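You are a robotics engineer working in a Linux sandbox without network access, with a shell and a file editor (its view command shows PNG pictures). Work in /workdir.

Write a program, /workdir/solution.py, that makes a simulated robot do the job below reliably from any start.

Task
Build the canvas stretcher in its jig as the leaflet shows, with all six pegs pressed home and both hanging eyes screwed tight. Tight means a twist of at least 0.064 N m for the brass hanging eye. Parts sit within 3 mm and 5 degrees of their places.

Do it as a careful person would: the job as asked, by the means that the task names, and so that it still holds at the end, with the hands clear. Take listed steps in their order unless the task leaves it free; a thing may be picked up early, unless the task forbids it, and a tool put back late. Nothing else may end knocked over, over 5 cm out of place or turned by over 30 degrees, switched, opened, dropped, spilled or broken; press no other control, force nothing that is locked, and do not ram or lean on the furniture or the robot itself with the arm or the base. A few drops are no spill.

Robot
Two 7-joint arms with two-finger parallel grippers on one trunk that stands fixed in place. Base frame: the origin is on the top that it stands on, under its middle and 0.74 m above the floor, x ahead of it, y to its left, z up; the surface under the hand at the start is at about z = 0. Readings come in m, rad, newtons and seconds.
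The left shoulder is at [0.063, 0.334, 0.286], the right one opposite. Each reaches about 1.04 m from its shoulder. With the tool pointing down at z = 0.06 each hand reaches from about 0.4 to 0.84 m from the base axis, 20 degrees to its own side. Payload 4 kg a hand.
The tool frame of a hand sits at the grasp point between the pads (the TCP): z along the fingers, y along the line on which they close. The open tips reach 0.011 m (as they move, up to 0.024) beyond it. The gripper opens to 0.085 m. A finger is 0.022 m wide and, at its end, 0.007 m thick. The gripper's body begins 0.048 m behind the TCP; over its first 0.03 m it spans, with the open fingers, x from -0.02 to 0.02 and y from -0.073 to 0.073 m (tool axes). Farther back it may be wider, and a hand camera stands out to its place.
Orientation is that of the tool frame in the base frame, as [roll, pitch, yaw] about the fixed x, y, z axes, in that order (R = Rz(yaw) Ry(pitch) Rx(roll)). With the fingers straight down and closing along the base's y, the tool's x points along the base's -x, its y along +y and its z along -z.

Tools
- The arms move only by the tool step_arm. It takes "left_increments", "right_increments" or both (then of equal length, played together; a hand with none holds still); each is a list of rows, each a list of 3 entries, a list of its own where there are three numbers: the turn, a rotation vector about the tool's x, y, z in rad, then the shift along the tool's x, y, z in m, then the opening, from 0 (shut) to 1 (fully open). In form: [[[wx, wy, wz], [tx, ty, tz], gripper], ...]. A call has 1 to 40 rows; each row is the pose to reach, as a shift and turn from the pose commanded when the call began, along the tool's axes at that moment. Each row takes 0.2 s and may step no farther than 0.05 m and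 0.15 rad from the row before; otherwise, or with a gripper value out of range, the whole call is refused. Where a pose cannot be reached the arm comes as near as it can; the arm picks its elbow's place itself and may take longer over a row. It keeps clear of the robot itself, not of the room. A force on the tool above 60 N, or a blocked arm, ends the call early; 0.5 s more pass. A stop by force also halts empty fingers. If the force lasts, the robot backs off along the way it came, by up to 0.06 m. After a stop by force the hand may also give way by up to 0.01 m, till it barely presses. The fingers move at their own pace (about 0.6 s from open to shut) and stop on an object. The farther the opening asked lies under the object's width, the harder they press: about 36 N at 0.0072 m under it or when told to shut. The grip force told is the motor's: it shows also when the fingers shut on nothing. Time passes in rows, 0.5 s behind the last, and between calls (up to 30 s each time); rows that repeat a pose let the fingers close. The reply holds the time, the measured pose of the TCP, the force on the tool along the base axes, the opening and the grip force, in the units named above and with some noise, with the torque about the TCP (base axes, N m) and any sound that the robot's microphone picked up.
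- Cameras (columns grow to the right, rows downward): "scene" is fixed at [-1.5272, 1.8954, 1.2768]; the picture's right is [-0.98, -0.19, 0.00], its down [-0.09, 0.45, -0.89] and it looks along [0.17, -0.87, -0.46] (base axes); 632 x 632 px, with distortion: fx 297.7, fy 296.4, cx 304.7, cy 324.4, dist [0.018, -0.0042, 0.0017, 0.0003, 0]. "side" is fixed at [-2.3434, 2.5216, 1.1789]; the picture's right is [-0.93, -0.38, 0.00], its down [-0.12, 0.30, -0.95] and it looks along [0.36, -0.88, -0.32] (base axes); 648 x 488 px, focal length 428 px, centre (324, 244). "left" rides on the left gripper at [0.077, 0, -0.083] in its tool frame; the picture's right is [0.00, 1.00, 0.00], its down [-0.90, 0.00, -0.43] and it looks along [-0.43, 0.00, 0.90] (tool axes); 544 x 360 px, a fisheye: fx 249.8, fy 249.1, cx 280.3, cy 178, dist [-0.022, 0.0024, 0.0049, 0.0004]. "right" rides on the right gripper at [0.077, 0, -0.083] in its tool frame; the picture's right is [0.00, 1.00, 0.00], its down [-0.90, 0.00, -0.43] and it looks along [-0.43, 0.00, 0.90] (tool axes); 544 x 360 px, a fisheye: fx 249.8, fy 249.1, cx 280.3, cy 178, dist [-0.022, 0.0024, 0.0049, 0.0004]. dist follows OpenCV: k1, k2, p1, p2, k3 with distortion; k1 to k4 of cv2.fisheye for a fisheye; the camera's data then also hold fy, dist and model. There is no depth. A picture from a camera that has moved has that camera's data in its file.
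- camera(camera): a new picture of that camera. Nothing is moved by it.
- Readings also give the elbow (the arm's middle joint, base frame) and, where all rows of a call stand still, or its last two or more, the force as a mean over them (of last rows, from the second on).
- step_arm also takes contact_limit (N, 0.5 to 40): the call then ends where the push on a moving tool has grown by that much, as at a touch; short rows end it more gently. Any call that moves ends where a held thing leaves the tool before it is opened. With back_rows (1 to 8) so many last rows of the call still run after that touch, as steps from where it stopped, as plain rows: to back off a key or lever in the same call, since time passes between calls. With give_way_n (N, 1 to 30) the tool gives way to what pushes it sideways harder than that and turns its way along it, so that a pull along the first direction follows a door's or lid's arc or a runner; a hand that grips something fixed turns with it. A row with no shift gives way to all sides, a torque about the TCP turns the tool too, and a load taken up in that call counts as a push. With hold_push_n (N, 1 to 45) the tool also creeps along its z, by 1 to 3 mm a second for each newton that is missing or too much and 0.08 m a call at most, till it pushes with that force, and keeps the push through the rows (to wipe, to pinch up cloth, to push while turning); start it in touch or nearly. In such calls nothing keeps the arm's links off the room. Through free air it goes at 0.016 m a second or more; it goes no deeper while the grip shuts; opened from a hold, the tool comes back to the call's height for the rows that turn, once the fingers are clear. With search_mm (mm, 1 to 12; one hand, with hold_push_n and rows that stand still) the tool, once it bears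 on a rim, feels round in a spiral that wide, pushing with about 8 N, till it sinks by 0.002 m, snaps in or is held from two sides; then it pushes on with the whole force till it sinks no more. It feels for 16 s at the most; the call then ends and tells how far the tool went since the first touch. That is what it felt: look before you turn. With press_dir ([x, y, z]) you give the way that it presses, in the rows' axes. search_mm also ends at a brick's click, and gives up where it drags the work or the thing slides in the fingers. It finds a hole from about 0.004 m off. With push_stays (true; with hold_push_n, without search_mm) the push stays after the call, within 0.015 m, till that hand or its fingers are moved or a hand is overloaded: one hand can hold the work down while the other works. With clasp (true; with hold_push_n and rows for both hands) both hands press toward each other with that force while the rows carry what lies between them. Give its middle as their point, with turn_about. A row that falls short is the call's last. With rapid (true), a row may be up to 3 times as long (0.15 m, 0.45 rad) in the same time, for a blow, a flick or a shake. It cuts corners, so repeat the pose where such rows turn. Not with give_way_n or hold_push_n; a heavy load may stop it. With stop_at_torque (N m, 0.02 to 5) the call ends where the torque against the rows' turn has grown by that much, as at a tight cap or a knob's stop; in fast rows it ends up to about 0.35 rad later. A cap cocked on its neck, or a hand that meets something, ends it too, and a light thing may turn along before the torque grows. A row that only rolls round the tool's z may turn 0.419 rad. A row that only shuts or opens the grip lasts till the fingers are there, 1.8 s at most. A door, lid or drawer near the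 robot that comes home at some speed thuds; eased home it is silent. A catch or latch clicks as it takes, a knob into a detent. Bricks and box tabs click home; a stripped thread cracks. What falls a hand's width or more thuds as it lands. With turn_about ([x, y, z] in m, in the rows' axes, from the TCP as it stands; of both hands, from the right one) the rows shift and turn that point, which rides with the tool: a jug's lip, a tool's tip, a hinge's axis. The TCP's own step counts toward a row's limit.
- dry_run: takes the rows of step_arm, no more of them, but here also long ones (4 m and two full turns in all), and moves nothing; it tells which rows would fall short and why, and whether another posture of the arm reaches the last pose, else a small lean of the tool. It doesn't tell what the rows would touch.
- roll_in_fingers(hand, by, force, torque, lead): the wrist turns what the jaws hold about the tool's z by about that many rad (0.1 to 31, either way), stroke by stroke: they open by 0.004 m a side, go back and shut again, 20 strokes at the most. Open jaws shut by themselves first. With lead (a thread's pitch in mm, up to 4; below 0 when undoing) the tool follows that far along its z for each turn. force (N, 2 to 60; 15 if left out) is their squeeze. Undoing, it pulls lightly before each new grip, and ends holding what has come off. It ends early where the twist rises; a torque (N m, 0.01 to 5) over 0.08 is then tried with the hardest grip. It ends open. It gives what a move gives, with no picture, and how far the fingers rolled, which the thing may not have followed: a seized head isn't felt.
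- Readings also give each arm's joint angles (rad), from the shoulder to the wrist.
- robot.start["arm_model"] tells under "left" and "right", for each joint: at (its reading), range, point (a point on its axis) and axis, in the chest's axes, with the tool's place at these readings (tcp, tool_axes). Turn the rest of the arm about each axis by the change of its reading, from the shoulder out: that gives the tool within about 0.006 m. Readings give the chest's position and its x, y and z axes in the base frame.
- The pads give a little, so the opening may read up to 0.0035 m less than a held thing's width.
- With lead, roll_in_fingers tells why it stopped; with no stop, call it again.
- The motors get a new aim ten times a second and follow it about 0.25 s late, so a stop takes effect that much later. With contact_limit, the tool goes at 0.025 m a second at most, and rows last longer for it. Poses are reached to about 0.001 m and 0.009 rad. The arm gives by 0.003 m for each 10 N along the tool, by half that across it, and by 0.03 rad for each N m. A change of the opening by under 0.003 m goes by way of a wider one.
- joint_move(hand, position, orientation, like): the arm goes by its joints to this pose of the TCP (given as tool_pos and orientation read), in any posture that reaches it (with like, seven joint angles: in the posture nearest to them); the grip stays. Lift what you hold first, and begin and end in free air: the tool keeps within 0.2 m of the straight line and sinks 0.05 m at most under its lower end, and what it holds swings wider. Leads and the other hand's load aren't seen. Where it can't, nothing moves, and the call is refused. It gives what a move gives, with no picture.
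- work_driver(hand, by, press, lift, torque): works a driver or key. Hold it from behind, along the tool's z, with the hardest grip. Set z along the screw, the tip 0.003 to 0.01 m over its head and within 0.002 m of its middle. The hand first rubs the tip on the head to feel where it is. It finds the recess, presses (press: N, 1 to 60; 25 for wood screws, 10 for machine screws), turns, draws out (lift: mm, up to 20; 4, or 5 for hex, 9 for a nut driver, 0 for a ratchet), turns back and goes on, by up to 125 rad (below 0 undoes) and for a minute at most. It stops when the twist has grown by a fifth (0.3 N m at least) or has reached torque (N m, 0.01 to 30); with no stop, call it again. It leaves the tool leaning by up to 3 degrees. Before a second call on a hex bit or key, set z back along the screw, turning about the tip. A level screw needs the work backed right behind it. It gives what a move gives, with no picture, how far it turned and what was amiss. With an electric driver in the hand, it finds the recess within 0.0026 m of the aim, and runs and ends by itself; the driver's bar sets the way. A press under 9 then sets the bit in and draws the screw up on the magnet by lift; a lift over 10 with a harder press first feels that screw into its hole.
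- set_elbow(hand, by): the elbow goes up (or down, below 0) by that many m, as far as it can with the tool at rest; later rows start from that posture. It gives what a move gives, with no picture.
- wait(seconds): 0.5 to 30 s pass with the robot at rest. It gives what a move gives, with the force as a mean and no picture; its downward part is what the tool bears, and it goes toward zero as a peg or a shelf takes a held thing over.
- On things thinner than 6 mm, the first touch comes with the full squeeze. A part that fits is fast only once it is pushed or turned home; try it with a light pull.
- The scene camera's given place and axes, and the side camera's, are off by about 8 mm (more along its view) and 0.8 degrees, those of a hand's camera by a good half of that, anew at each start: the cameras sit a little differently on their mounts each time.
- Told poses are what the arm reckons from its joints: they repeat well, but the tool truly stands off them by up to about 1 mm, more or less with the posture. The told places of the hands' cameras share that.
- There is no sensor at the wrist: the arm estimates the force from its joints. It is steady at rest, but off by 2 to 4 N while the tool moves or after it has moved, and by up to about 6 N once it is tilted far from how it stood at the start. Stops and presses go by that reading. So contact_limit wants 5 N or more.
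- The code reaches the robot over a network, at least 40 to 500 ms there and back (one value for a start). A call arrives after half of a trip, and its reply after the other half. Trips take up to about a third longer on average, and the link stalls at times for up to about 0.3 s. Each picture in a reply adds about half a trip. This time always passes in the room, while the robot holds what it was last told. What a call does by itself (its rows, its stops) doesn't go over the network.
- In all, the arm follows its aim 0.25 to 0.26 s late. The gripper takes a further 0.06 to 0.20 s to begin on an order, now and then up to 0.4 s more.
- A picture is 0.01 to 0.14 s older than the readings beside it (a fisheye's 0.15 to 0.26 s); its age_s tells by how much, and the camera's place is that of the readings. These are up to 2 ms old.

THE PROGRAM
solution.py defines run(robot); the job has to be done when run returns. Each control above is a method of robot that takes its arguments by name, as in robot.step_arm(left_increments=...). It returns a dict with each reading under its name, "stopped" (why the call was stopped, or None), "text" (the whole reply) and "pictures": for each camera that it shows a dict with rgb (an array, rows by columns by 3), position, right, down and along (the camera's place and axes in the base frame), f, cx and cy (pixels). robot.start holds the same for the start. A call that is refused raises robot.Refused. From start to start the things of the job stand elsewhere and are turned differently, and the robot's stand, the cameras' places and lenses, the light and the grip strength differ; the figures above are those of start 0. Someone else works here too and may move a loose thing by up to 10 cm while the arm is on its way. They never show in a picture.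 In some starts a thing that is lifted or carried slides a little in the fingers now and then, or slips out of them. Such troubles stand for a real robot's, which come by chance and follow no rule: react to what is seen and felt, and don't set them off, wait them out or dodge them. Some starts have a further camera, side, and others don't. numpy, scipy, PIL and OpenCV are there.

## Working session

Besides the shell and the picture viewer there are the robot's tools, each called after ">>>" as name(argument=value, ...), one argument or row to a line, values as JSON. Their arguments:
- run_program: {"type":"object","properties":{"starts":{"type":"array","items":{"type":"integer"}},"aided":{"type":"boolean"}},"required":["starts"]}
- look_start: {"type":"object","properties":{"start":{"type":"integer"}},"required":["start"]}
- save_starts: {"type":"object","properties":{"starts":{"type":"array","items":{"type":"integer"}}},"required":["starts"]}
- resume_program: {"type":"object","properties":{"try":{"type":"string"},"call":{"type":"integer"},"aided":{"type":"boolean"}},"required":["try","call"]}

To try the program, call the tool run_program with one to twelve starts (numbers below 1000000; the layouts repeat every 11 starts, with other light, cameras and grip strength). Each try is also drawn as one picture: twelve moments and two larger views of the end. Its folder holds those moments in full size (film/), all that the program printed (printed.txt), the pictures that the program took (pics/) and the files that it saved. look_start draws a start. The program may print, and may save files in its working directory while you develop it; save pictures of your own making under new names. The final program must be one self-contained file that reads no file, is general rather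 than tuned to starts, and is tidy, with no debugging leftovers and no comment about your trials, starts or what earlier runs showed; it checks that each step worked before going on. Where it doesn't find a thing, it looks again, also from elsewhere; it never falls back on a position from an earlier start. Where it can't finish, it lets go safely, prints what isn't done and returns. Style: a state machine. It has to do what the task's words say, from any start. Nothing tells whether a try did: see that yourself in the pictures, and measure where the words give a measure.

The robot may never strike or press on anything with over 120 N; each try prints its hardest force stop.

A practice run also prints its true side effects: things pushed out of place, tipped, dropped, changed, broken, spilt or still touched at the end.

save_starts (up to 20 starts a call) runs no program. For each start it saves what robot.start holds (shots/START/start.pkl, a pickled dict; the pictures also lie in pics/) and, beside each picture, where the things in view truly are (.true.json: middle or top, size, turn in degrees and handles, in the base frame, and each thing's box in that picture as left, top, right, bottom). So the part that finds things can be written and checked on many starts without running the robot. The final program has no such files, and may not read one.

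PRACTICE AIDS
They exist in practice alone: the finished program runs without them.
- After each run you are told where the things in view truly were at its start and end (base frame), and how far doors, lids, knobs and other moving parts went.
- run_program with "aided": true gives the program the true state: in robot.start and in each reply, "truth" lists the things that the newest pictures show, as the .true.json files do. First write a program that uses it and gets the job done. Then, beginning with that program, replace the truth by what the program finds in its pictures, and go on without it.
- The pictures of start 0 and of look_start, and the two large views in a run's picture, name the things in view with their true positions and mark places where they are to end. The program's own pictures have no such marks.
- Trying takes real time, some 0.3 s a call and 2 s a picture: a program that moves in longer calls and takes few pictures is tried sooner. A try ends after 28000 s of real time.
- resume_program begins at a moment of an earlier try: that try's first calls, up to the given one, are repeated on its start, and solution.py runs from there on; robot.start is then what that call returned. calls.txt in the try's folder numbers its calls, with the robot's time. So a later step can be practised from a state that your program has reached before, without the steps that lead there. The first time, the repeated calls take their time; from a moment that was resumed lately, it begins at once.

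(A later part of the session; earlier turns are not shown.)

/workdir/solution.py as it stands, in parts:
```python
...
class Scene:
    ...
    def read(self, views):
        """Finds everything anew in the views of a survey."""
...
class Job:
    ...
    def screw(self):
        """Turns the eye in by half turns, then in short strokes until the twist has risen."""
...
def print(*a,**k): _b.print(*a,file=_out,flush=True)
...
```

>>> run_program(
  starts=[64,65,66,67,68,69,70,71,72,73,74,75],
)

```text
start 64: the program ran to its end; ended at 1215 s after 626 calls; force stops 0; side effects: none; picture: runs/028_start64/film.png
truly, at the start (base frame, m): long stretcher bar middle [0.313, 0.403, 0.013], turned 46.0 degrees; long stretcher bar middle [0.353, 0.25, 0.015], turned 4.0 degrees; narrow cross brace middle [0.293, 0.182, 0.015], turned -174.0 degrees; short stretcher bar middle [0.353, -0.288, 0.015], turned 0.0 degrees; short stretcher bar middle [0.353, -0.35, 0.015], turned 0.0 degrees; wooden peg middle [0.215, -0.369, 0.014], turned 47.0 degrees; wooden peg middle [0.242, -0.547, 0.014], turned 20.0 degrees; wooden peg middle [0.567, -0.354, 0.014], turned 30.0 degrees; wooden peg middle [0.302, -0.575, 0.014], turned -116.0 degrees; wooden peg middle [0.181, -0.439, 0.014], turned 40.0 degrees; wooden peg middle [0.643, -0.376, 0.014], turned -4.0 degrees; brass hanging eye middle [0.202, -0.316, 0.004], turned -104.0 degrees; brass hanging eye middle [0.31, -0.518, 0.005], turned 77.0 degrees; stretcher jig middle [0.353, -0.06, 0.013], turned -90.0 degrees; peg board middle [0.353, -0.385, 0.013], turned -90.0 degrees; stretcher leaflet middle [0.649, -0.038, 0.133], turned -91.0 degrees
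truly, at the end (base frame, m): long stretcher bar middle [0.451, -0.061, 0.026], turned -90.0 degrees; long stretcher bar middle [0.254, -0.06, 0.026], turned -90.0 degrees; narrow cross brace middle [0.353, -0.06, 0.026], turned 180.0 degrees; short stretcher bar middle [0.352, -0.196, 0.026], turned -1.0 degrees; short stretcher bar middle [0.353, 0.076, 0.026], turned 180.0 degrees; wooden peg middle [0.451, -0.197, 0.033], turned 172.0 degrees; wooden peg middle [0.254, -0.06, 0.033], turned 169.0 degrees; wooden peg middle [0.254, -0.196, 0.033], turned 68.0 degrees; wooden peg middle [0.451, -0.061, 0.033], turned 140.0 degrees; wooden peg middle [0.452, 0.076, 0.033], turned -6.0 degrees; brass hanging eye middle [0.352, -0.196, 0.041], turned -101.0 degrees; peg board middle [0.353, -0.385, 0.013], turned -90.0 degrees; basket middle [0.283, -0.86, 0.03], turned -90.0 degrees; inkpot middle [0.133, -0.86, 0.028], turned -70.0 degrees; bar board middle [0.353, 0.25, 0.003], turned -86.0 degrees
done 13/13 t=1214

start 65: the program ran to its end; ended at 1531 s after 688 calls; force stops 0; side effects: none; picture: runs/028_start65/film.png
truly, at the start (base frame, m): long stretcher bar middle [0.347, 0.41, 0.014], turned -22.0 degrees; long stretcher bar middle [0.375, 0.289, 0.015], turned 1.0 degrees; narrow cross brace middle [0.471, 0.245, 0.015], turned -2.0 degrees; short stretcher bar middle [0.319, -0.278, 0.015], turned 2.0 degrees; short stretcher bar middle [0.321, -0.34, 0.015], turned 2.0 degrees; wooden peg middle [0.076, -0.24, 0.014], turned 25.0 degrees; wooden peg middle [0.43, -0.391, 0.023], turned -41.0 degrees; wooden peg middle [0.284, -0.519, 0.008], turned 169.0 degrees; wooden peg middle [0.536, -0.406, 0.014], turned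 33.0 degrees; wooden peg middle [0.391, -0.557, 0.014], turned 32.0 degrees; wooden peg middle [0.147, -0.288, 0.014], turned 126.0 degrees; brass hanging eye middle [0.176, -0.46, 0.004], turned -95.0 degrees; brass hanging eye middle [0.205, -0.556, 0.004], turned 142.0 degrees; stretcher jig middle [0.303, -0.06, 0.013], turned -90.0 degrees; stretcher leaflet middle [0.602, -0.05, 0.133], turned -90.0 degrees; peg board middle [0.322, -0.375, 0.013], turned -88.0 degrees
truly, at the end (base frame, m): long stretcher bar middle [0.402, -0.06, 0.026], turned -90.0 degrees; long stretcher bar middle [0.205, -0.06, 0.026], turned -90.0 degrees; narrow cross brace middle [0.303, -0.06, 0.026], turned 0.0 degrees; short stretcher bar middle [0.303, -0.196, 0.026], turned 0.0 degrees; short stretcher bar middle [0.303, 0.077, 0.026], turned 0.0 degrees; wooden peg middle [0.402, -0.197, 0.033], turned -76.0 degrees; wooden peg middle [0.402, -0.06, 0.033], turned -151.0 degrees; wooden peg middle [0.205, -0.196, 0.033], turned 33.0 degrees; wooden peg middle [0.205, 0.077, 0.033], turned 52.0 degrees; wooden peg middle [0.401, 0.076, 0.033], turned 52.0 degrees; wooden peg middle [0.205, -0.06, 0.033], turned -176.0 degrees; brass hanging eye middle [0.303, 0.077, 0.041], turned 42.0 degrees; brass hanging eye middle [0.303, -0.196, 0.041], turned 143.0 degrees; peg board middle [0.322, -0.375, 0.013], turned -88.0 degrees; basket middle [0.233, -0.86, 0.03], turned -90.0 degrees; inkpot middle [0.083, -0.86, 0.028], turned -70.0 degrees
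done 13/13 t=1531 181:the peg is not where it was seen; 413:no peg is to be seen

start 66: the program ran to its end; ended at 1808 s after 852 calls; force stops 0; side effects: none; picture: runs/028_start66/film.png
truly, at the start (base frame, m): long stretcher bar middle [0.3, 0.3, 0.015], turned 1.0 degrees; long stretcher bar middle [0.496, 0.398, 0.009], turned 171.0 degrees; narrow cross brace middle [0.303, 0.172, 0.015], turned 1.0 degrees; short stretcher bar middle [0.303, -0.288, 0.015], turned 0.0 degrees; short stretcher bar middle [0.303, -0.35, 0.015], turned 0.0 degrees; wooden peg middle [0.09, -0.511, 0.014], turned 125.0 degrees; wooden peg middle [0.3, -0.52, 0.014], turned -136.0 degrees; wooden peg middle [0.539, -0.311, 0.014], turned 165.0 degrees; wooden peg middle [0.439, -0.48, 0.014], turned -91.0 degrees; wooden peg middle [0.478, -0.482, 0.008], turned 97.0 degrees; wooden peg middle [0.48, -0.545, 0.014], turned -2.0 degrees; brass hanging eye middle [0.477, -0.406, 0.004], turned 168.0 degrees; brass hanging eye middle [0.157, -0.25, 0.004], turned -17.0 degrees; stretcher leaflet middle [0.593, -0.06, 0.133], turned -90.0 degrees; stretcher jig middle [0.303, -0.06, 0.013], turned -90.0 degrees; peg board middle [0.303, -0.385, 0.013], turned -90.0 degrees
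truly, at the end (base frame, m): long stretcher bar middle [0.402, -0.06, 0.026], turned -90.0 degrees; long stretcher bar middle [0.205, -0.06, 0.026], turned 90.0 degrees; narrow cross brace middle [0.303, -0.06, 0.026], turned 0.0 degrees; short stretcher bar middle [0.304, -0.197, 0.026], turned 0.0 degrees; short stretcher bar middle [0.303, 0.077, 0.026], turned -180.0 degrees; wooden peg middle [0.205, -0.06, 0.033], turned 1.0 degrees; wooden peg middle [0.402, -0.06, 0.033], turned -174.0 degrees; wooden peg middle [0.402, 0.076, 0.033], turned -76.0 degrees; wooden peg middle [0.402, -0.197, 0.033], turned -112.0 degrees; wooden peg middle [0.205, -0.196, 0.033], turned -16.0 degrees; wooden peg middle [0.205, 0.077, 0.033], turned 176.0 degrees; brass hanging eye middle [0.303, 0.077, 0.041], turned -159.0 degrees; brass hanging eye middle [0.304, -0.197, 0.041], turned 121.0 degrees; peg board middle [0.303, -0.385, 0.013], turned -90.0 degrees; basket middle [0.233, -0.86, 0.03], turned -90.0 degrees; inkpot middle [0.083, -0.86, 0.028], turned -70.0 degrees
truly, parts that move: white picture box front wall turns from 90 (shut) to 0 (open) degrees: -0 at the start, -0 to -0 on the way, -0 at the end; white picture box right side turns from 90 (shut) to 0 (open) degrees: 0 at the start, 0 to 0 on the way, 0 at the end; white picture box lid turns from 90 (shut) to 0 (open) degrees: 0 at the start, 0 to 0 on the way, 0 at the end
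done 13/13 t=1808 54:stopped (left hand): the held thing left the tool;; 176:the short bar is no longer where it was; 250:no hand gets at the short bar; 253:no hand gets at the short bar

start 67: the program ran to its end; ended at 1298 s after 655 calls; force stops 0; side effects: none; picture: runs/028_start67/film.png
truly, at the start (base frame, m): long stretcher bar middle [0.32, 0.349, 0.015], turned 25.0 degrees; long stretcher bar middle [0.339, 0.252, 0.015], turned 6.0 degrees; narrow cross brace middle [0.221, 0.17, 0.015], turned -172.0 degrees; short stretcher bar middle [0.353, -0.288, 0.015], turned 0.0 degrees; short stretcher bar middle [0.353, -0.35, 0.015], turned 0.0 degrees; wooden peg middle [0.459, -0.609, 0.014], turned -57.0 degrees; wooden peg middle [0.374, -0.395, 0.024], turned 110.0 degrees; wooden peg middle [0.362, -0.571, 0.014], turned -78.0 degrees; wooden peg middle [0.17, -0.558, 0.014], turned -53.0 degrees; wooden peg middle [0.183, -0.392, 0.014], turned 118.0 degrees; wooden peg middle [0.49, -0.453, 0.014], turned -103.0 degrees; brass hanging eye middle [0.483, -0.513, 0.008], turned 117.0 degrees; brass hanging eye middle [0.489, -0.282, 0.006], turned 119.0 degrees; stretcher jig middle [0.353, -0.06, 0.013], turned -90.0 degrees; stretcher leaflet middle [0.648, -0.033, 0.133], turned -91.0 degrees; peg board middle [0.353, -0.385, 0.013], turned -90.0 degrees
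truly, at the end (base frame, m): long stretcher bar middle [0.452, -0.061, 0.026], turned -90.0 degrees; long stretcher bar middle [0.255, -0.06, 0.026], turned -90.0 degrees; narrow cross brace middle [0.353, -0.06, 0.026], turned 180.0 degrees; short stretcher bar middle [0.353, 0.076, 0.026], turned 180.0 degrees; short stretcher bar middle [0.354, -0.197, 0.026], turned 0.0 degrees; wooden peg middle [0.452, -0.197, 0.033], turned 108.0 degrees; wooden peg middle [0.452, -0.061, 0.033], turned 25.0 degrees; wooden peg middle [0.452, 0.076, 0.033], turned -77.0 degrees; wooden peg middle [0.254, 0.077, 0.033], turned -72.0 degrees; wooden peg middle [0.255, -0.196, 0.033], turned 119.0 degrees; brass hanging eye middle [0.354, -0.197, 0.041], turned -179.0 degrees; peg board middle [0.352, -0.384, 0.013], turned -90.0 degrees; basket middle [0.283, -0.86, 0.03], turned -90.0 degrees; inkpot middle [0.133, -0.86, 0.028], turned -70.0 degrees; bar board middle [0.339, 0.252, 0.003], turned -84.0 degrees
truly, parts that move: white picture box right front ear turns from 90 (shut) to 0 (open) degrees: 0 at the start, 0 to 0 on the way, 0 at the end; white picture box right side turns from 90 (shut) to 0 (open) degrees: 0 at the start, 0 to 0 on the way, 0 at the end; white picture box inner wall turns from 90 (shut) to 0 (open) degrees: 0 at the start, 0 to 0 on the way, 0 at the end; white picture box front wall turns from 90 (shut) to 0 (open) degrees: -0 at the start, -0 to -0 on the way, -0 at the end; white picture box left front ear turns from 90 (shut) to 0 (open) degrees: 0 at the start, 0 to 0 on the way, 0 at the end; white picture box left side turns from 90 (shut) to 0 (open) degrees: 0 at the start, 0 to 0 on the way, 0 at the end
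done 13/13 t=1298 188:the fingers missed the peg; 235:the peg is no longer where it was

start 68: the program ran to its end; ended at 1265 s after 633 calls; force stops 0; side effects: none; picture: runs/028_start68/film.png
truly, at the start (base frame, m): long stretcher bar middle [0.4, 0.398, 0.009], turned 1.0 degrees; long stretcher bar middle [0.348, 0.234, 0.015], turned 2.0 degrees; narrow cross brace middle [0.386, 0.192, 0.015], turned -179.0 degrees; short stretcher bar middle [0.353, -0.288, 0.015], turned 0.0 degrees; short stretcher bar middle [0.353, -0.35, 0.015], turned 0.0 degrees; wooden peg middle [0.377, -0.528, 0.007], turned 160.0 degrees; wooden peg middle [0.477, -0.394, 0.02], turned -73.0 degrees; wooden peg middle [0.179, -0.215, 0.014], turned -106.0 degrees; wooden peg middle [0.15, -0.317, 0.014], turned -95.0 degrees; wooden peg middle [0.414, -0.577, 0.014], turned 127.0 degrees; wooden peg middle [0.521, -0.47, 0.014], turned -74.0 degrees; brass hanging eye middle [0.308, -0.475, 0.028], turned 102.0 degrees; brass hanging eye middle [0.482, -0.251, 0.005], turned 110.0 degrees; peg board middle [0.353, -0.385, 0.013], turned -90.0 degrees; stretcher jig middle [0.353, -0.06, 0.013], turned -90.0 degrees; stretcher leaflet middle [0.648, -0.069, 0.133], turned -91.0 degrees
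truly, at the end (base frame, m): long stretcher bar middle [0.452, -0.06, 0.026], turned -90.0 degrees; long stretcher bar middle [0.255, -0.06, 0.026], turned -90.0 degrees; narrow cross brace middle [0.353, -0.06, 0.026], turned 180.0 degrees; short stretcher bar middle [0.354, -0.197, 0.026], turned 0.0 degrees; short stretcher bar middle [0.354, 0.076, 0.026], turned 180.0 degrees; wooden peg middle [0.255, -0.196, 0.033], turned -21.0 degrees; wooden peg middle [0.452, -0.197, 0.033], turned 21.0 degrees; wooden peg middle [0.255, -0.06, 0.033], turned -86.0 degrees; wooden peg middle [0.452, -0.06, 0.033], turned -15.0 degrees; wooden peg middle [0.255, 0.077, 0.033], turned 173.0 degrees; wooden peg middle [0.452, 0.076, 0.033], turned -56.0 degrees; brass hanging eye middle [0.354, -0.197, 0.041], turned -161.0 degrees; peg board middle [0.353, -0.385, 0.013], turned -90.0 degrees; basket middle [0.283, -0.86, 0.03], turned -90.0 degrees; inkpot middle [0.133, -0.86, 0.028], turned -70.0 degrees; bar board middle [0.348, 0.234, 0.003], turned -88.0 degrees
done 13/13 t=1265 201:stopped (right hand): the held thing left the tool

start 69: the program ran to its end; ended at 1483 s after 781 calls; force stops 0; side effects: none; picture: runs/028_start69/film.png
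truly, at the start (base frame, m): long stretcher bar middle [0.4, 0.423, 0.012], turned -17.0 degrees; long stretcher bar middle [0.428, 0.274, 0.015], turned 2.0 degrees; narrow cross brace middle [0.43, 0.21, 0.015], turned 2.0 degrees; short stretcher bar middle [0.353, -0.288, 0.015], turned 0.0 degrees; short stretcher bar middle [0.33, -0.353, 0.015], turned -173.0 degrees; wooden peg middle [0.624, -0.383, 0.014], turned -143.0 degrees; wooden peg middle [0.568, -0.436, 0.014], turned 114.0 degrees; wooden peg middle [0.335, -0.597, 0.014], turned -145.0 degrees; wooden peg middle [0.466, -0.456, 0.02], turned -63.0 degrees; wooden peg middle [0.518, -0.153, 0.014], turned 75.0 degrees; wooden peg middle [0.467, -0.36, 0.02], turned 7.0 degrees; brass hanging eye middle [0.216, -0.478, 0.005], turned -167.0 degrees; brass hanging eye middle [0.489, -0.496, 0.006], turned -95.0 degrees; stretcher jig middle [0.353, -0.06, 0.013], turned -90.0 degrees; peg board middle [0.353, -0.385, 0.013], turned -90.0 degrees; stretcher leaflet middle [0.643, -0.06, 0.133], turned -90.0 degrees
truly, at the end (base frame, m): long stretcher bar middle [0.451, -0.06, 0.026], turned -90.0 degrees; long stretcher bar middle [0.255, -0.06, 0.026], turned -90.0 degrees; narrow cross brace middle [0.353, -0.06, 0.026], turned 0.0 degrees; short stretcher bar middle [0.353, -0.197, 0.026], turned 0.0 degrees; short stretcher bar middle [0.353, 0.076, 0.026], turned 0.0 degrees; wooden peg middle [0.255, -0.06, 0.033], turned -164.0 degrees; wooden peg middle [0.452, -0.197, 0.033], turned -124.0 degrees; wooden peg middle [0.255, -0.196, 0.033], turned -144.0 degrees; brass hanging eye middle [0.353, -0.197, 0.041], turned -20.0 degrees; brass hanging eye middle [0.353, 0.076, 0.041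], turned -160.0 degrees; peg board middle [0.353, -0.385, 0.013], turned -90.0 degrees; basket middle [0.283, -0.86, 0.03], turned -90.0 degrees; inkpot middle [0.133, -0.86, 0.028], turned -70.0 degrees; bar board middle [0.428, 0.274, 0.003], turned -88.0 degrees
truly, parts that move: white picture box inner wall turns from 90 (shut) to 0 (open) degrees: 0 at the start, 0 to 0 on the way, 0 at the end; white picture box front wall turns from 90 (shut) to 0 (open) degrees: -0 at the start, -0 to -0 on the way, -0 at the end; white picture box right side turns from 90 (shut) to 0 (open) degrees: 0 at the start, 0 to 0 on the way, 0 at the end; white picture box right lid wing turns from 90 (shut) to 0 (open) degrees: 0 at the start, 0 to 0 on the way, 0 at the end
done 13/13 t=1483 82:something is in the way at the long bar; 542:the fingers missed the eye; 560:the eye did not come up

start 70: the program ran to its end; ended at 1759 s after 791 calls; force stops 0; side effects: none; picture: runs/028_start70/film.png
truly, at the start (base frame, m): long stretcher bar middle [0.43, 0.322, 0.015], turned 175.0 degrees; long stretcher bar middle [0.36, 0.237, 0.015], turned 0.0 degrees; narrow cross brace middle [0.36, 0.173, 0.015], turned 0.0 degrees; short stretcher bar middle [0.353, -0.288, 0.015], turned 0.0 degrees; short stretcher bar middle [0.353, -0.35, 0.015], turned 0.0 degrees; wooden peg middle [0.616, -0.341, 0.014], turned -134.0 degrees; wooden peg middle [0.373, -0.565, 0.014], turned -95.0 degrees; wooden peg middle [0.165, -0.318, 0.014], turned 144.0 degrees; wooden peg middle [0.253, -0.518, 0.014], turned -116.0 degrees; wooden peg middle [0.418, -0.565, 0.014], turned 9.0 degrees; wooden peg middle [0.325, -0.389, 0.02], turned -25.0 degrees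; brass hanging eye middle [0.519, -0.472, 0.004], turned -91.0 degrees; brass hanging eye middle [0.453, -0.518, 0.006], turned -75.0 degrees; stretcher jig middle [0.353, -0.06, 0.013], turned -90.0 degrees; stretcher leaflet middle [0.645, -0.09, 0.133], turned -90.0 degrees; peg board middle [0.353, -0.385, 0.013], turned -90.0 degrees
truly, at the end (base frame, m): long stretcher bar middle [0.452, -0.06, 0.026], turned 90.0 degrees; long stretcher bar middle [0.255, -0.06, 0.026], turned -90.0 degrees; narrow cross brace middle [0.353, -0.06, 0.026], turned 180.0 degrees; short stretcher bar middle [0.353, -0.197, 0.026], turned 0.0 degrees; short stretcher bar middle [0.353, 0.077, 0.026], turned 180.0 degrees; wooden peg middle [0.255, -0.06, 0.033], turned -74.0 degrees; wooden peg middle [0.452, -0.197, 0.033], turned -158.0 degrees; wooden peg middle [0.452, -0.06, 0.033], turned 107.0 degrees; wooden peg middle [0.255, -0.196, 0.033], turned 4.0 degrees; wooden peg middle [0.451, 0.076, 0.033], turned 110.0 degrees; wooden peg middle [0.255, 0.077, 0.033], turned 27.0 degrees; brass hanging eye middle [0.353, 0.077, 0.041], turned 0.0 degrees; brass hanging eye middle [0.353, -0.197, 0.041], turned -20.0 degrees; peg board middle [0.353, -0.384, 0.013], turned -90.0 degrees; basket middle [0.283, -0.86, 0.03], turned -90.0 degrees; inkpot middle [0.133, -0.86, 0.028], turned -70.0 degrees
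done 13/13 t=1758 142:something is in the way at the short bar; 290:stopped (right hand): the held thing left the tool; 619:the fingers missed the eye

start 71: the program ran to its end; ended at 1118 s after 568 calls; force stops 0; side effects: none; picture: runs/028_start71/film.png
truly, at the start (base frame, m): long stretcher bar middle [0.36, 0.42, 0.014], turned -32.0 degrees; long stretcher bar middle [0.362, 0.301, 0.015], turned -6.0 degrees; narrow cross brace middle [0.225, 0.216, 0.015], turned -8.0 degrees; short stretcher bar middle [0.303, -0.288, 0.015], turned 0.0 degrees; short stretcher bar middle [0.303, -0.35, 0.015], turned 0.0 degrees; wooden peg middle [0.204, -0.519, 0.014], turned -60.0 degrees; wooden peg middle [0.254, -0.507, 0.023], turned -75.0 degrees; wooden peg middle [0.456, -0.488, 0.008], turned -82.0 degrees; wooden peg middle [0.44, -0.423, 0.014], turned 80.0 degrees; wooden peg middle [0.4, -0.594, 0.014], turned 100.0 degrees; wooden peg middle [0.195, -0.392, 0.02], turned -60.0 degrees; brass hanging eye middle [0.174, -0.262, 0.008], turned -93.0 degrees; brass hanging eye middle [0.421, -0.311, 0.01], turned -77.0 degrees; stretcher jig middle [0.303, -0.06, 0.013], turned -90.0 degrees; stretcher leaflet middle [0.595, -0.104, 0.133], turned -90.0 degrees; peg board middle [0.303, -0.385, 0.013], turned -90.0 degrees
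truly, at the end (base frame, m): long stretcher bar middle [0.402, -0.06, 0.026], turned -90.0 degrees; long stretcher bar middle [0.205, -0.059, 0.026], turned 90.0 degrees; narrow cross brace middle [0.303, -0.06, 0.026], turned 0.0 degrees; short stretcher bar middle [0.303, 0.076, 0.026], turned 180.0 degrees; short stretcher bar middle [0.303, -0.197, 0.026], turned 0.0 degrees; wooden peg middle [0.204, -0.196, 0.033], turned 59.0 degrees; wooden peg middle [0.205, 0.077, 0.033], turned -140.0 degrees; wooden peg middle [0.402, -0.197, 0.033], turned 58.0 degrees; wooden peg middle [0.205, -0.059, 0.033], turned 138.0 degrees; wooden peg middle [0.402, -0.06, 0.033], turned 62.0 degrees; wooden peg middle [0.402, 0.076, 0.033], turned 0.0 degrees; brass hanging eye middle [0.303, -0.197, 0.041], turned -120.0 degrees; brass hanging eye middle [0.303, 0.076, 0.041], turned -161.0 degrees; peg board middle [0.302, -0.384, 0.013], turned -90.0 degrees; basket middle [0.233, -0.86, 0.03], turned -90.0 degrees; bar board middle [0.362, 0.301, 0.003], turned -96.0 degrees
truly, parts that move: white picture box lid turns from 90 (shut) to 0 (open) degrees: 0 at the start, 0 to 0 on the way, 0 at the end; white picture box right side turns from 90 (shut) to 0 (open) degrees: 0 at the start, 0 to 0 on the way, 0 at the end
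done 13/13 t=1118

start 72: the program ran to its end; ended at 1287 s after 612 calls; force stops 0; side effects: none; picture: runs/028_start72/film.png
truly, at the start (base frame, m): long stretcher bar middle [0.328, 0.403, 0.012], turned -23.0 degrees; long stretcher bar middle [0.315, 0.242, 0.015], turned -3.0 degrees; narrow cross brace middle [0.312, 0.178, 0.015], turned -3.0 degrees; short stretcher bar middle [0.353, -0.288, 0.015], turned 0.0 degrees; short stretcher bar middle [0.353, -0.35, 0.015], turned 0.0 degrees; wooden peg middle [0.521, -0.343, 0.014], turned -137.0 degrees; wooden peg middle [0.433, -0.546, 0.014], turned 92.0 degrees; wooden peg middle [0.174, -0.211, 0.014], turned -35.0 degrees; wooden peg middle [0.274, -0.536, 0.014], turned -38.0 degrees; wooden peg middle [0.516, -0.301, 0.014], turned 132.0 degrees; wooden peg middle [0.328, -0.537, 0.008], turned -177.0 degrees; brass hanging eye middle [0.221, -0.507, 0.009], turned -12.0 degrees; brass hanging eye middle [0.517, -0.142, 0.004], turned 159.0 degrees; peg board middle [0.353, -0.385, 0.013], turned -90.0 degrees; stretcher jig middle [0.353, -0.06, 0.013], turned -90.0 degrees; stretcher leaflet middle [0.65, -0.087, 0.133], turned -90.0 degrees
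truly, at the end (base frame, m): long stretcher bar middle [0.451, -0.061, 0.026], turned -90.0 degrees; long stretcher bar middle [0.254, -0.06, 0.026], turned -90.0 degrees; narrow cross brace middle [0.353, -0.06, 0.026], turned 180.0 degrees; short stretcher bar middle [0.353, 0.076, 0.026], turned 180.0 degrees; short stretcher bar middle [0.352, -0.196, 0.026], turned 0.0 degrees; wooden peg middle [0.254, 0.077, 0.033], turned -127.0 degrees; wooden peg middle [0.451, -0.061, 0.033], turned -14.0 degrees; wooden peg middle [0.451, -0.197, 0.033], turned 76.0 degrees; brass hanging eye middle [0.352, -0.196, 0.041], turned -160.0 degrees; peg board middle [0.353, -0.385, 0.013], turned -90.0 degrees; basket middle [0.283, -0.86, 0.03], turned -90.0 degrees; inkpot middle [0.133, -0.86, 0.028], turned -70.0 degrees; bar board middle [0.315, 0.242, 0.003], turned -93.0 degrees
truly, parts that move: white picture box inner wall turns from 90 (shut) to 0 (open) degrees: 0 at the start, 0 to 0 on the way, 0 at the end
done 13/13 t=1286 120:the short bar is no longer where it was

start 73: the program ran to its end; ended at 1059 s after 537 calls; force stops 0; side effects: none; picture: runs/028_start73/film.png
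truly, at the start (base frame, m): long stretcher bar middle [0.367, 0.319, 0.015], turned -7.0 degrees; long stretcher bar middle [0.359, 0.256, 0.015], turned -7.0 degrees; narrow cross brace middle [0.351, 0.192, 0.015], turned -7.0 degrees; short stretcher bar middle [0.353, -0.288, 0.015], turned 0.0 degrees; short stretcher bar middle [0.34, -0.345, 0.015], turned 0.0 degrees; wooden peg middle [0.15, -0.324, 0.014], turned -129.0 degrees; wooden peg middle [0.351, -0.55, 0.014], turned -3.0 degrees; wooden peg middle [0.164, -0.224, 0.014], turned 175.0 degrees; wooden peg middle [0.151, -0.414, 0.008], turned -74.0 degrees; wooden peg middle [0.648, -0.333, 0.014], turned -170.0 degrees; wooden peg middle [0.4, -0.586, 0.014], turned 91.0 degrees; brass hanging eye middle [0.457, -0.392, 0.01], turned 79.0 degrees; brass hanging eye middle [0.236, -0.542, 0.004], turned -135.0 degrees; stretcher jig middle [0.353, -0.06, 0.013], turned -90.0 degrees; stretcher leaflet middle [0.643, -0.06, 0.133], turned -90.0 degrees; peg board middle [0.353, -0.385, 0.013], turned -90.0 degrees
truly, at the end (base frame, m): long stretcher bar middle [0.451, -0.06, 0.026], turned -90.0 degrees; long stretcher bar middle [0.254, -0.06, 0.026], turned -90.0 degrees; narrow cross brace middle [0.353, -0.06, 0.026], turned 0.0 degrees; short stretcher bar middle [0.353, 0.076, 0.026], turned 180.0 degrees; short stretcher bar middle [0.352, -0.196, 0.026], turned 0.0 degrees; wooden peg middle [0.254, -0.196, 0.033], turned -168.0 degrees; peg board middle [0.353, -0.385, 0.013], turned -90.0 degrees; basket middle [0.283, -0.86, 0.03], turned -90.0 degrees; inkpot middle [0.133, -0.86, 0.028], turned -70.0 degrees; bar board middle [0.359, 0.256, 0.003], turned -97.0 degrees
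truly, parts that move: white picture box inner wall turns from 90 (shut) to 0 (open) degrees: 0 at the start, 0 to 0 on the way, 0 at the end
done 13/13 t=1058

start 74: the program ran to its end; ended at 1247 s after 651 calls; force stops 0; side effects: none; picture: runs/028_start74/film.png
truly, at the start (base frame, m): long stretcher bar middle [0.361, 0.314, 0.015], turned 9.0 degrees; long stretcher bar middle [0.308, 0.234, 0.015], turned -3.0 degrees; narrow cross brace middle [0.306, 0.17, 0.015], turned -3.0 degrees; short stretcher bar middle [0.303, -0.288, 0.015], turned 0.0 degrees; short stretcher bar middle [0.303, -0.35, 0.015], turned 0.0 degrees; wooden peg middle [0.459, -0.311, 0.014], turned -60.0 degrees; wooden peg middle [0.297, -0.39, 0.02], turned 173.0 degrees; wooden peg middle [0.359, -0.548, 0.014], turned 26.0 degrees; wooden peg middle [0.541, -0.439, 0.014], turned -114.0 degrees; wooden peg middle [0.167, -0.409, 0.01], turned -99.0 degrees; wooden peg middle [0.493, -0.381, 0.014], turned 82.0 degrees; brass hanging eye middle [0.123, -0.465, 0.004], turned 163.0 degrees; brass hanging eye middle [0.136, -0.336, 0.004], turned -175.0 degrees; stretcher jig middle [0.303, -0.06, 0.013], turned -90.0 degrees; stretcher leaflet middle [0.598, -0.108, 0.133], turned -89.0 degrees; peg board middle [0.303, -0.385, 0.013], turned -90.0 degrees
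truly, at the end (base frame, m): long stretcher bar middle [0.401, -0.06, 0.026], turned -90.0 degrees; long stretcher bar middle [0.204, -0.06, 0.026], turned -90.0 degrees; narrow cross brace middle [0.303, -0.06, 0.026], turned 0.0 degrees; short stretcher bar middle [0.303, -0.196, 0.026], turned 0.0 degrees; short stretcher bar middle [0.302, 0.077, 0.026], turned 180.0 degrees; wooden peg middle [0.204, -0.196, 0.033], turned 162.0 degrees; wooden peg middle [0.204, 0.077, 0.033], turned -147.0 degrees; wooden peg middle [0.204, -0.06, 0.033], turned -12.0 degrees; wooden peg middle [0.401, -0.06, 0.033], turned -54.0 degrees; brass hanging eye middle [0.302, 0.077, 0.041], turned -1.0 degrees; brass hanging eye middle [0.303, -0.196, 0.041], turned -18.0 degrees; peg board middle [0.303, -0.385, 0.013], turned -90.0 degrees; basket middle [0.233, -0.86, 0.03], turned -90.0 degrees; inkpot middle [0.083, -0.86, 0.028], turned -70.0 degrees; bar board middle [0.308, 0.234, 0.003], turned -93.0 degrees
done 13/13 t=1247 301:the peg is no longer where it was

start 75: the program ran to its end; ended at 1279 s after 582 calls; force stops 0; side effects: none; picture: runs/028_start75/film.png
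truly, at the start (base frame, m): long stretcher bar middle [0.313, 0.403, 0.013], turned 46.0 degrees; long stretcher bar middle [0.353, 0.25, 0.015], turned 4.0 degrees; narrow cross brace middle [0.293, 0.182, 0.015], turned -174.0 degrees; short stretcher bar middle [0.353, -0.288, 0.015], turned 0.0 degrees; short stretcher bar middle [0.353, -0.35, 0.015], turned 0.0 degrees; wooden peg middle [0.215, -0.369, 0.014], turned 47.0 degrees; wooden peg middle [0.242, -0.547, 0.014], turned 20.0 degrees; wooden peg middle [0.567, -0.354, 0.014], turned 30.0 degrees; wooden peg middle [0.302, -0.575, 0.014], turned -116.0 degrees; wooden peg middle [0.181, -0.439, 0.014], turned 40.0 degrees; wooden peg middle [0.643, -0.376, 0.014], turned -4.0 degrees; brass hanging eye middle [0.202, -0.316, 0.004], turned -104.0 degrees; brass hanging eye middle [0.31, -0.518, 0.005], turned 77.0 degrees; stretcher jig middle [0.353, -0.06, 0.013], turned -90.0 degrees; stretcher leaflet middle [0.649, -0.038, 0.133], turned -91.0 degrees; peg board middle [0.353, -0.385, 0.013], turned -90.0 degrees
truly, at the end (base frame, m): long stretcher bar middle [0.452, -0.06, 0.026], turned -90.0 degrees; long stretcher bar middle [0.255, -0.06, 0.026], turned -90.0 degrees; narrow cross brace middle [0.353, -0.06, 0.026], turned 180.0 degrees; short stretcher bar middle [0.353, 0.076, 0.026], turned 180.0 degrees; short stretcher bar middle [0.353, -0.196, 0.026], turned 0.0 degrees; wooden peg middle [0.452, -0.197, 0.033], turned 132.0 degrees; wooden peg middle [0.255, -0.196, 0.033], turned 151.0 degrees; brass hanging eye middle [0.353, -0.196, 0.041], turned 19.0 degrees; peg board middle [0.355, -0.384, 0.013], turned -89.0 degrees; basket middle [0.283, -0.86, 0.03], turned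 -90.0 degrees; inkpot middle [0.133, -0.86, 0.028], turned -70.0 degrees; bar board middle [0.353, 0.25, 0.003], turned -86.0 degrees
truly, parts that move: white picture box front wall turns from 90 (shut) to 0 (open) degrees: -0 at the start, -0 to -0 on the way, -0 at the end; white picture box inner wall turns from 90 (shut) to 0 (open) degrees: 0 at the start, 0 to 0 on the way, 0 at the end
done 13/13 t=1278
```

```bash
cd /workdir; cp -r dev /tmp/dev_bak_1200; cp solution.py /tmp/solution_028_dev.py; for s in $(seq 64 75); do dev/tds 028_start$s | cut -c1-330; done; python3 - <<'E'
import re,glob
for f in sorted(glob.glob('/workdir/runs/028*/out.txt')):
    t=open(f).read()
    out=[]
    for b in re.findall(r'== screw.*?(?=\n== )',t,re.S):
        out.append((len(re.findall('roll_in_fingers',b)),re.findall(r'>> (.*)',b)[-1][:0], re.findall(r'([\d.]+) N m',b)[-2:]))
    print(f.split('/')[3],out)
E
awk '/^== screw/{p=1} p' runs/028_start73/out.txt | cut -c1-420 | sed -n 18,44p
```

```text
028_start64  SV B0:4,-0, B1:4,4,4,4,4,0, B2:-0, B3:-0, B4:6,6,-1, I5:-0,-8, SD I6:-0,-7, I7:-0,-8, I8:-0,-8, I9:-1,-7, I10:-0,-6,-6, SD R I11:-2,-8, R I12:-2,-8,
028_start65  SV B0:0, B1:5,0, B2:0, B3:0, B4:-1, !! SV I5:-0,-7, I6:-0,-7, I7:-0,-6, I8:-0,-7, I9:-0,-8, !! SV I10:-0,-7, SD R I11:-2,-8, R I12:-2,-8,
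028_start66  SV B0: !! SV B0:4,1, B1:1, B2:0, !! SV !! !! SV SV B3:1, B4:-0, I5:-0,-8, I6:-0,-8, I7:2,-8, I8:-0,-7, I10:-0,-8, I9:1,-8, R I11:-2,-8, SD R I12:-2,-8,
028_start67  SV B0:6,-0, B1:-0, B2:1, B3:0, B4:-1, !! I5:-1,-7, !! SV I6:-1,-7, I7:-1,-7, I8:-2,-6,-8, I9:-0,-6, I10:-2,-7, SD R I11:-2,-8, R I12:-1,-8,
028_start68  SV B0:7,-0, B1:5,0, B2:5,1, B3:-0, B4:-1, I5: !! SV I5:-1,-8, I6:-0,-7, I7:-0,-8, I8:-0,-8, I9:-1,-8, I10:-1,-8, I11:-3,-7, SD R I12:-1,-8,
028_start69  SV B0:8,0, !! SV B1:5,1, B2:2, B3:1, B4:-0, I5:-0,-6, I6:-0,-7, I7:-2,-0,0,-7, I8:-1,-6, I9:-1,-7, I10:-1,-7, R I11:-1,-8, !! !! SV SV R I12:-3,-8,
028_start70  SV B0:5,0, B1:6,6,1, B2:1, !! SV B3:0, B4:0, I5:-1,-5,-7, I6: !! SV I6:-0,-6,-6, I7:-0,-7, I8:1,-0,-7, I9:0,-6, SD SD I10:1,-8, !! R I11:-2,-8, SD R I12:-2,-8,
028_start71  SV B0:-0, B1:4,-0, B2:-1, B3:-0, B4:-1, I5:0,-1,-8, I6:-1,-7, I7:-1,-7, I8:0,-6, I9:0,-8, I10:-2,-8, R I11:-2,-8, SD R I12:-2,-8,
028_start72  SV B0:6,0, B1:1, B2:0, !! SV B3:0, B4:3,3,2, I5:-0,-8, I6:-0,-6, I7:-3,0,0,-8, I8:-0,-7, SD I9:-1,-9, I10:-2,-8, R I11:-2,-8, R I12:-2,-8,
028_start73  SV B0:5,0, B1:5,0, B2:1, B3:0, B4:-0, I5:-0,-7, I6:-0,-8, I7:-1,-8, I8:-0,-8, I9:-0,-8, I10:0,-8, R I11:-4,-8, R I12:-2,-8,
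028_start74  SV B0:8,-0, B1:5,0, B2:-1, B3:-1, B4:8,8,-0, I5:-2,-8, I6:-0,-7, I7:-1,-8, !! SV SD I8:-0,-7, I9:-0,-9, I10:0,-8, R I11:-4,-8, SD R I12:-3,-8,
028_start75  SV B0:5,0, B1:-0, B2:-0, B3:-0, B4:-1, I5:-1,-8, I6:-0,-8, I7:-0,-8, I8:-0,-8, I9:-0,-8, SD I10:-1,-0,-7, SD R I11:-3,-7, R I12:-4,-8,
028_start64 [(10, '', []), (10, '', [])]
028_start65 [(8, '', []), (9, '', [])]
028_start66 [(11, '', []), (12, '', [])]
028_start67 [(8, '', []), (8, '', [])]
028_start68 [(10, '', []), (10, '', [])]
028_start69 [(9, '', []), (8, '', [])]
028_start70 [(8, '', []), (8, '', [])]
028_start71 [(8, '', []), (8, '', [])]
028_start72 [(8, '', []), (9, '', [])]
028_start73 [(8, '', []), (9, '', [])]
028_start74 [(8, '', []), (8, '', [])]
028_start75 [(9, '', []), (8, '', [])]
    fit short bar q0.88 [352.3  76.9  26. ] yaw-0.0 tilt0.0 moved [ 0.  -0.4  0. ]
  #434 step_arm r  t 718.5 [0.352, 0.0772, 0.1019] F [-0.7, -0.4, -0.6] M [0.14, -0.01, 0.08] gap 0.0337 0.0
  #435 step_arm r {'contact_limit': 6} t 722.4 [0.3526, 0.0773, 0.0719] F [-0.4, 0.7, -1.4] M [-0.03, -0.01, 0.03] gap 0.0337 0.0
    touch_down ends 0.1 above, off [0.4 0.1]
  #436 step_arm r  t 723.4 [0.3526, 0.0773, 0.0719] F [-0.4, 0.3, -1.5] M [0.08, -0.04, 0.05] gap 0.0337 0.0
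  #437 roll_in_fingers r {'by': 3.142, 'lead': 1.65, 'torque': 0.08} t 732.5 [0.3524, 0.0769, 0.0712] F [0.1, 1.3, -1.1] M [-0.23, 0.05, -0.01] gap 0.0129 0.0
     >> fingers rolled: 3.142
     >> strokes: 2
  #438 step_arm r  t 733.5 [0.3524, 0.0769, 0.0711] F [0.1, 1.1, -0.7] M [-0.21, 0.03, -0.01] gap 0.034 0.0
  #439 step_arm r  t 739.0 [0.3522, 0.0764, 0.0707] F [-0.4, 0.7, -1.6] M [-0.12, 0.01, -0.02] gap 0.034 0.3
  #440 step_arm r  t 740.0 [0.352, 0.0777, 0.0711] F [-0.4, 0.6, -0.4] M [-0.04, -0.08, 0.06] gap 0.034 0.0
  #441 roll_in_fingers r {'by': 3.142, 'lead': 1.65, 'torque': 0.08} t 749.4 [0.352, 0.0769, 0.0704] F [-0.9, -0.4, -0.1] M [0.03, 0.0, 0.08] gap 0.0129 0.1
     >> fingers rolled: 3.142
     >> strokes: 2
  #442 step_arm r  t 750.5 [0.352, 0.0769, 0.0704] F [-0.8, -0.1, 0.2] M [-0.01, 0.01, 0.08] gap 0.034 0.0
  #443 step_arm r  t 755.9 [0.3521, 0.0762, 0.0701] F [-0.4, 0.9, -1.7] M [-0.11, -0.1, 0.05] gap 0.034 0.1
  #444 step_arm r  t 757.1 [0.3522, 0.0767, 0.0702] F [-0.4, 0.4, -1.2] M [-0.07, -0.02, 0.09] gap 0.034 0.1
  #445 roll_in_fingers r {'by': 3.142, 'lead': 1.65, 'torque': 0.08} t 766.5 [0.3517, 0.0774, 0.0687] F [-0.9, 0.7, -0.5] M [-0.02, 0.03, 0.01] gap 0.0129 0.1
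     >> fingers rolled: 3.142
     >> strokes: 2
  #446 step_arm r  t 767.5 [0.3517, 0.0774, 0.0687] F [-0.4, 0.8, -0.5] M [-0.04, 0.08, 0.01] gap 0.034 0.1
  #447 step_arm r  t 773.0 [0.3523, 0.0769, 0.0693] F [0.9, 0.4, -0.1] M [-0.08, 0.3, 0.09] gap 0.034 0.1
  #448 step_arm r  t 774.0 [0.352, 0.0771, 0.0694] F [0.5, 0.0, -0.5] M [-0.04, 0.25, 0.1] gap 0.034 0.0
  #449 roll_in_fingers r {'by': 3.142, 'lead': 1.65, 'torque': 0.08} t 783.6 [0.3531, 0.0768, 0.0686] F [0.3, 1.1, 0.0] M [-0.13, -0.02, 0.02] gap 0.0129 0.1
     >> fingers rolled: 3.142
     >> strokes: 2
  #450 step_arm r  t 784.8 [0.3531, 0.0768, 0.0686] F [0.4, 0.6, 0.1] M [-0.08, 0.02, 0.05] gap 0.034 0.0
```

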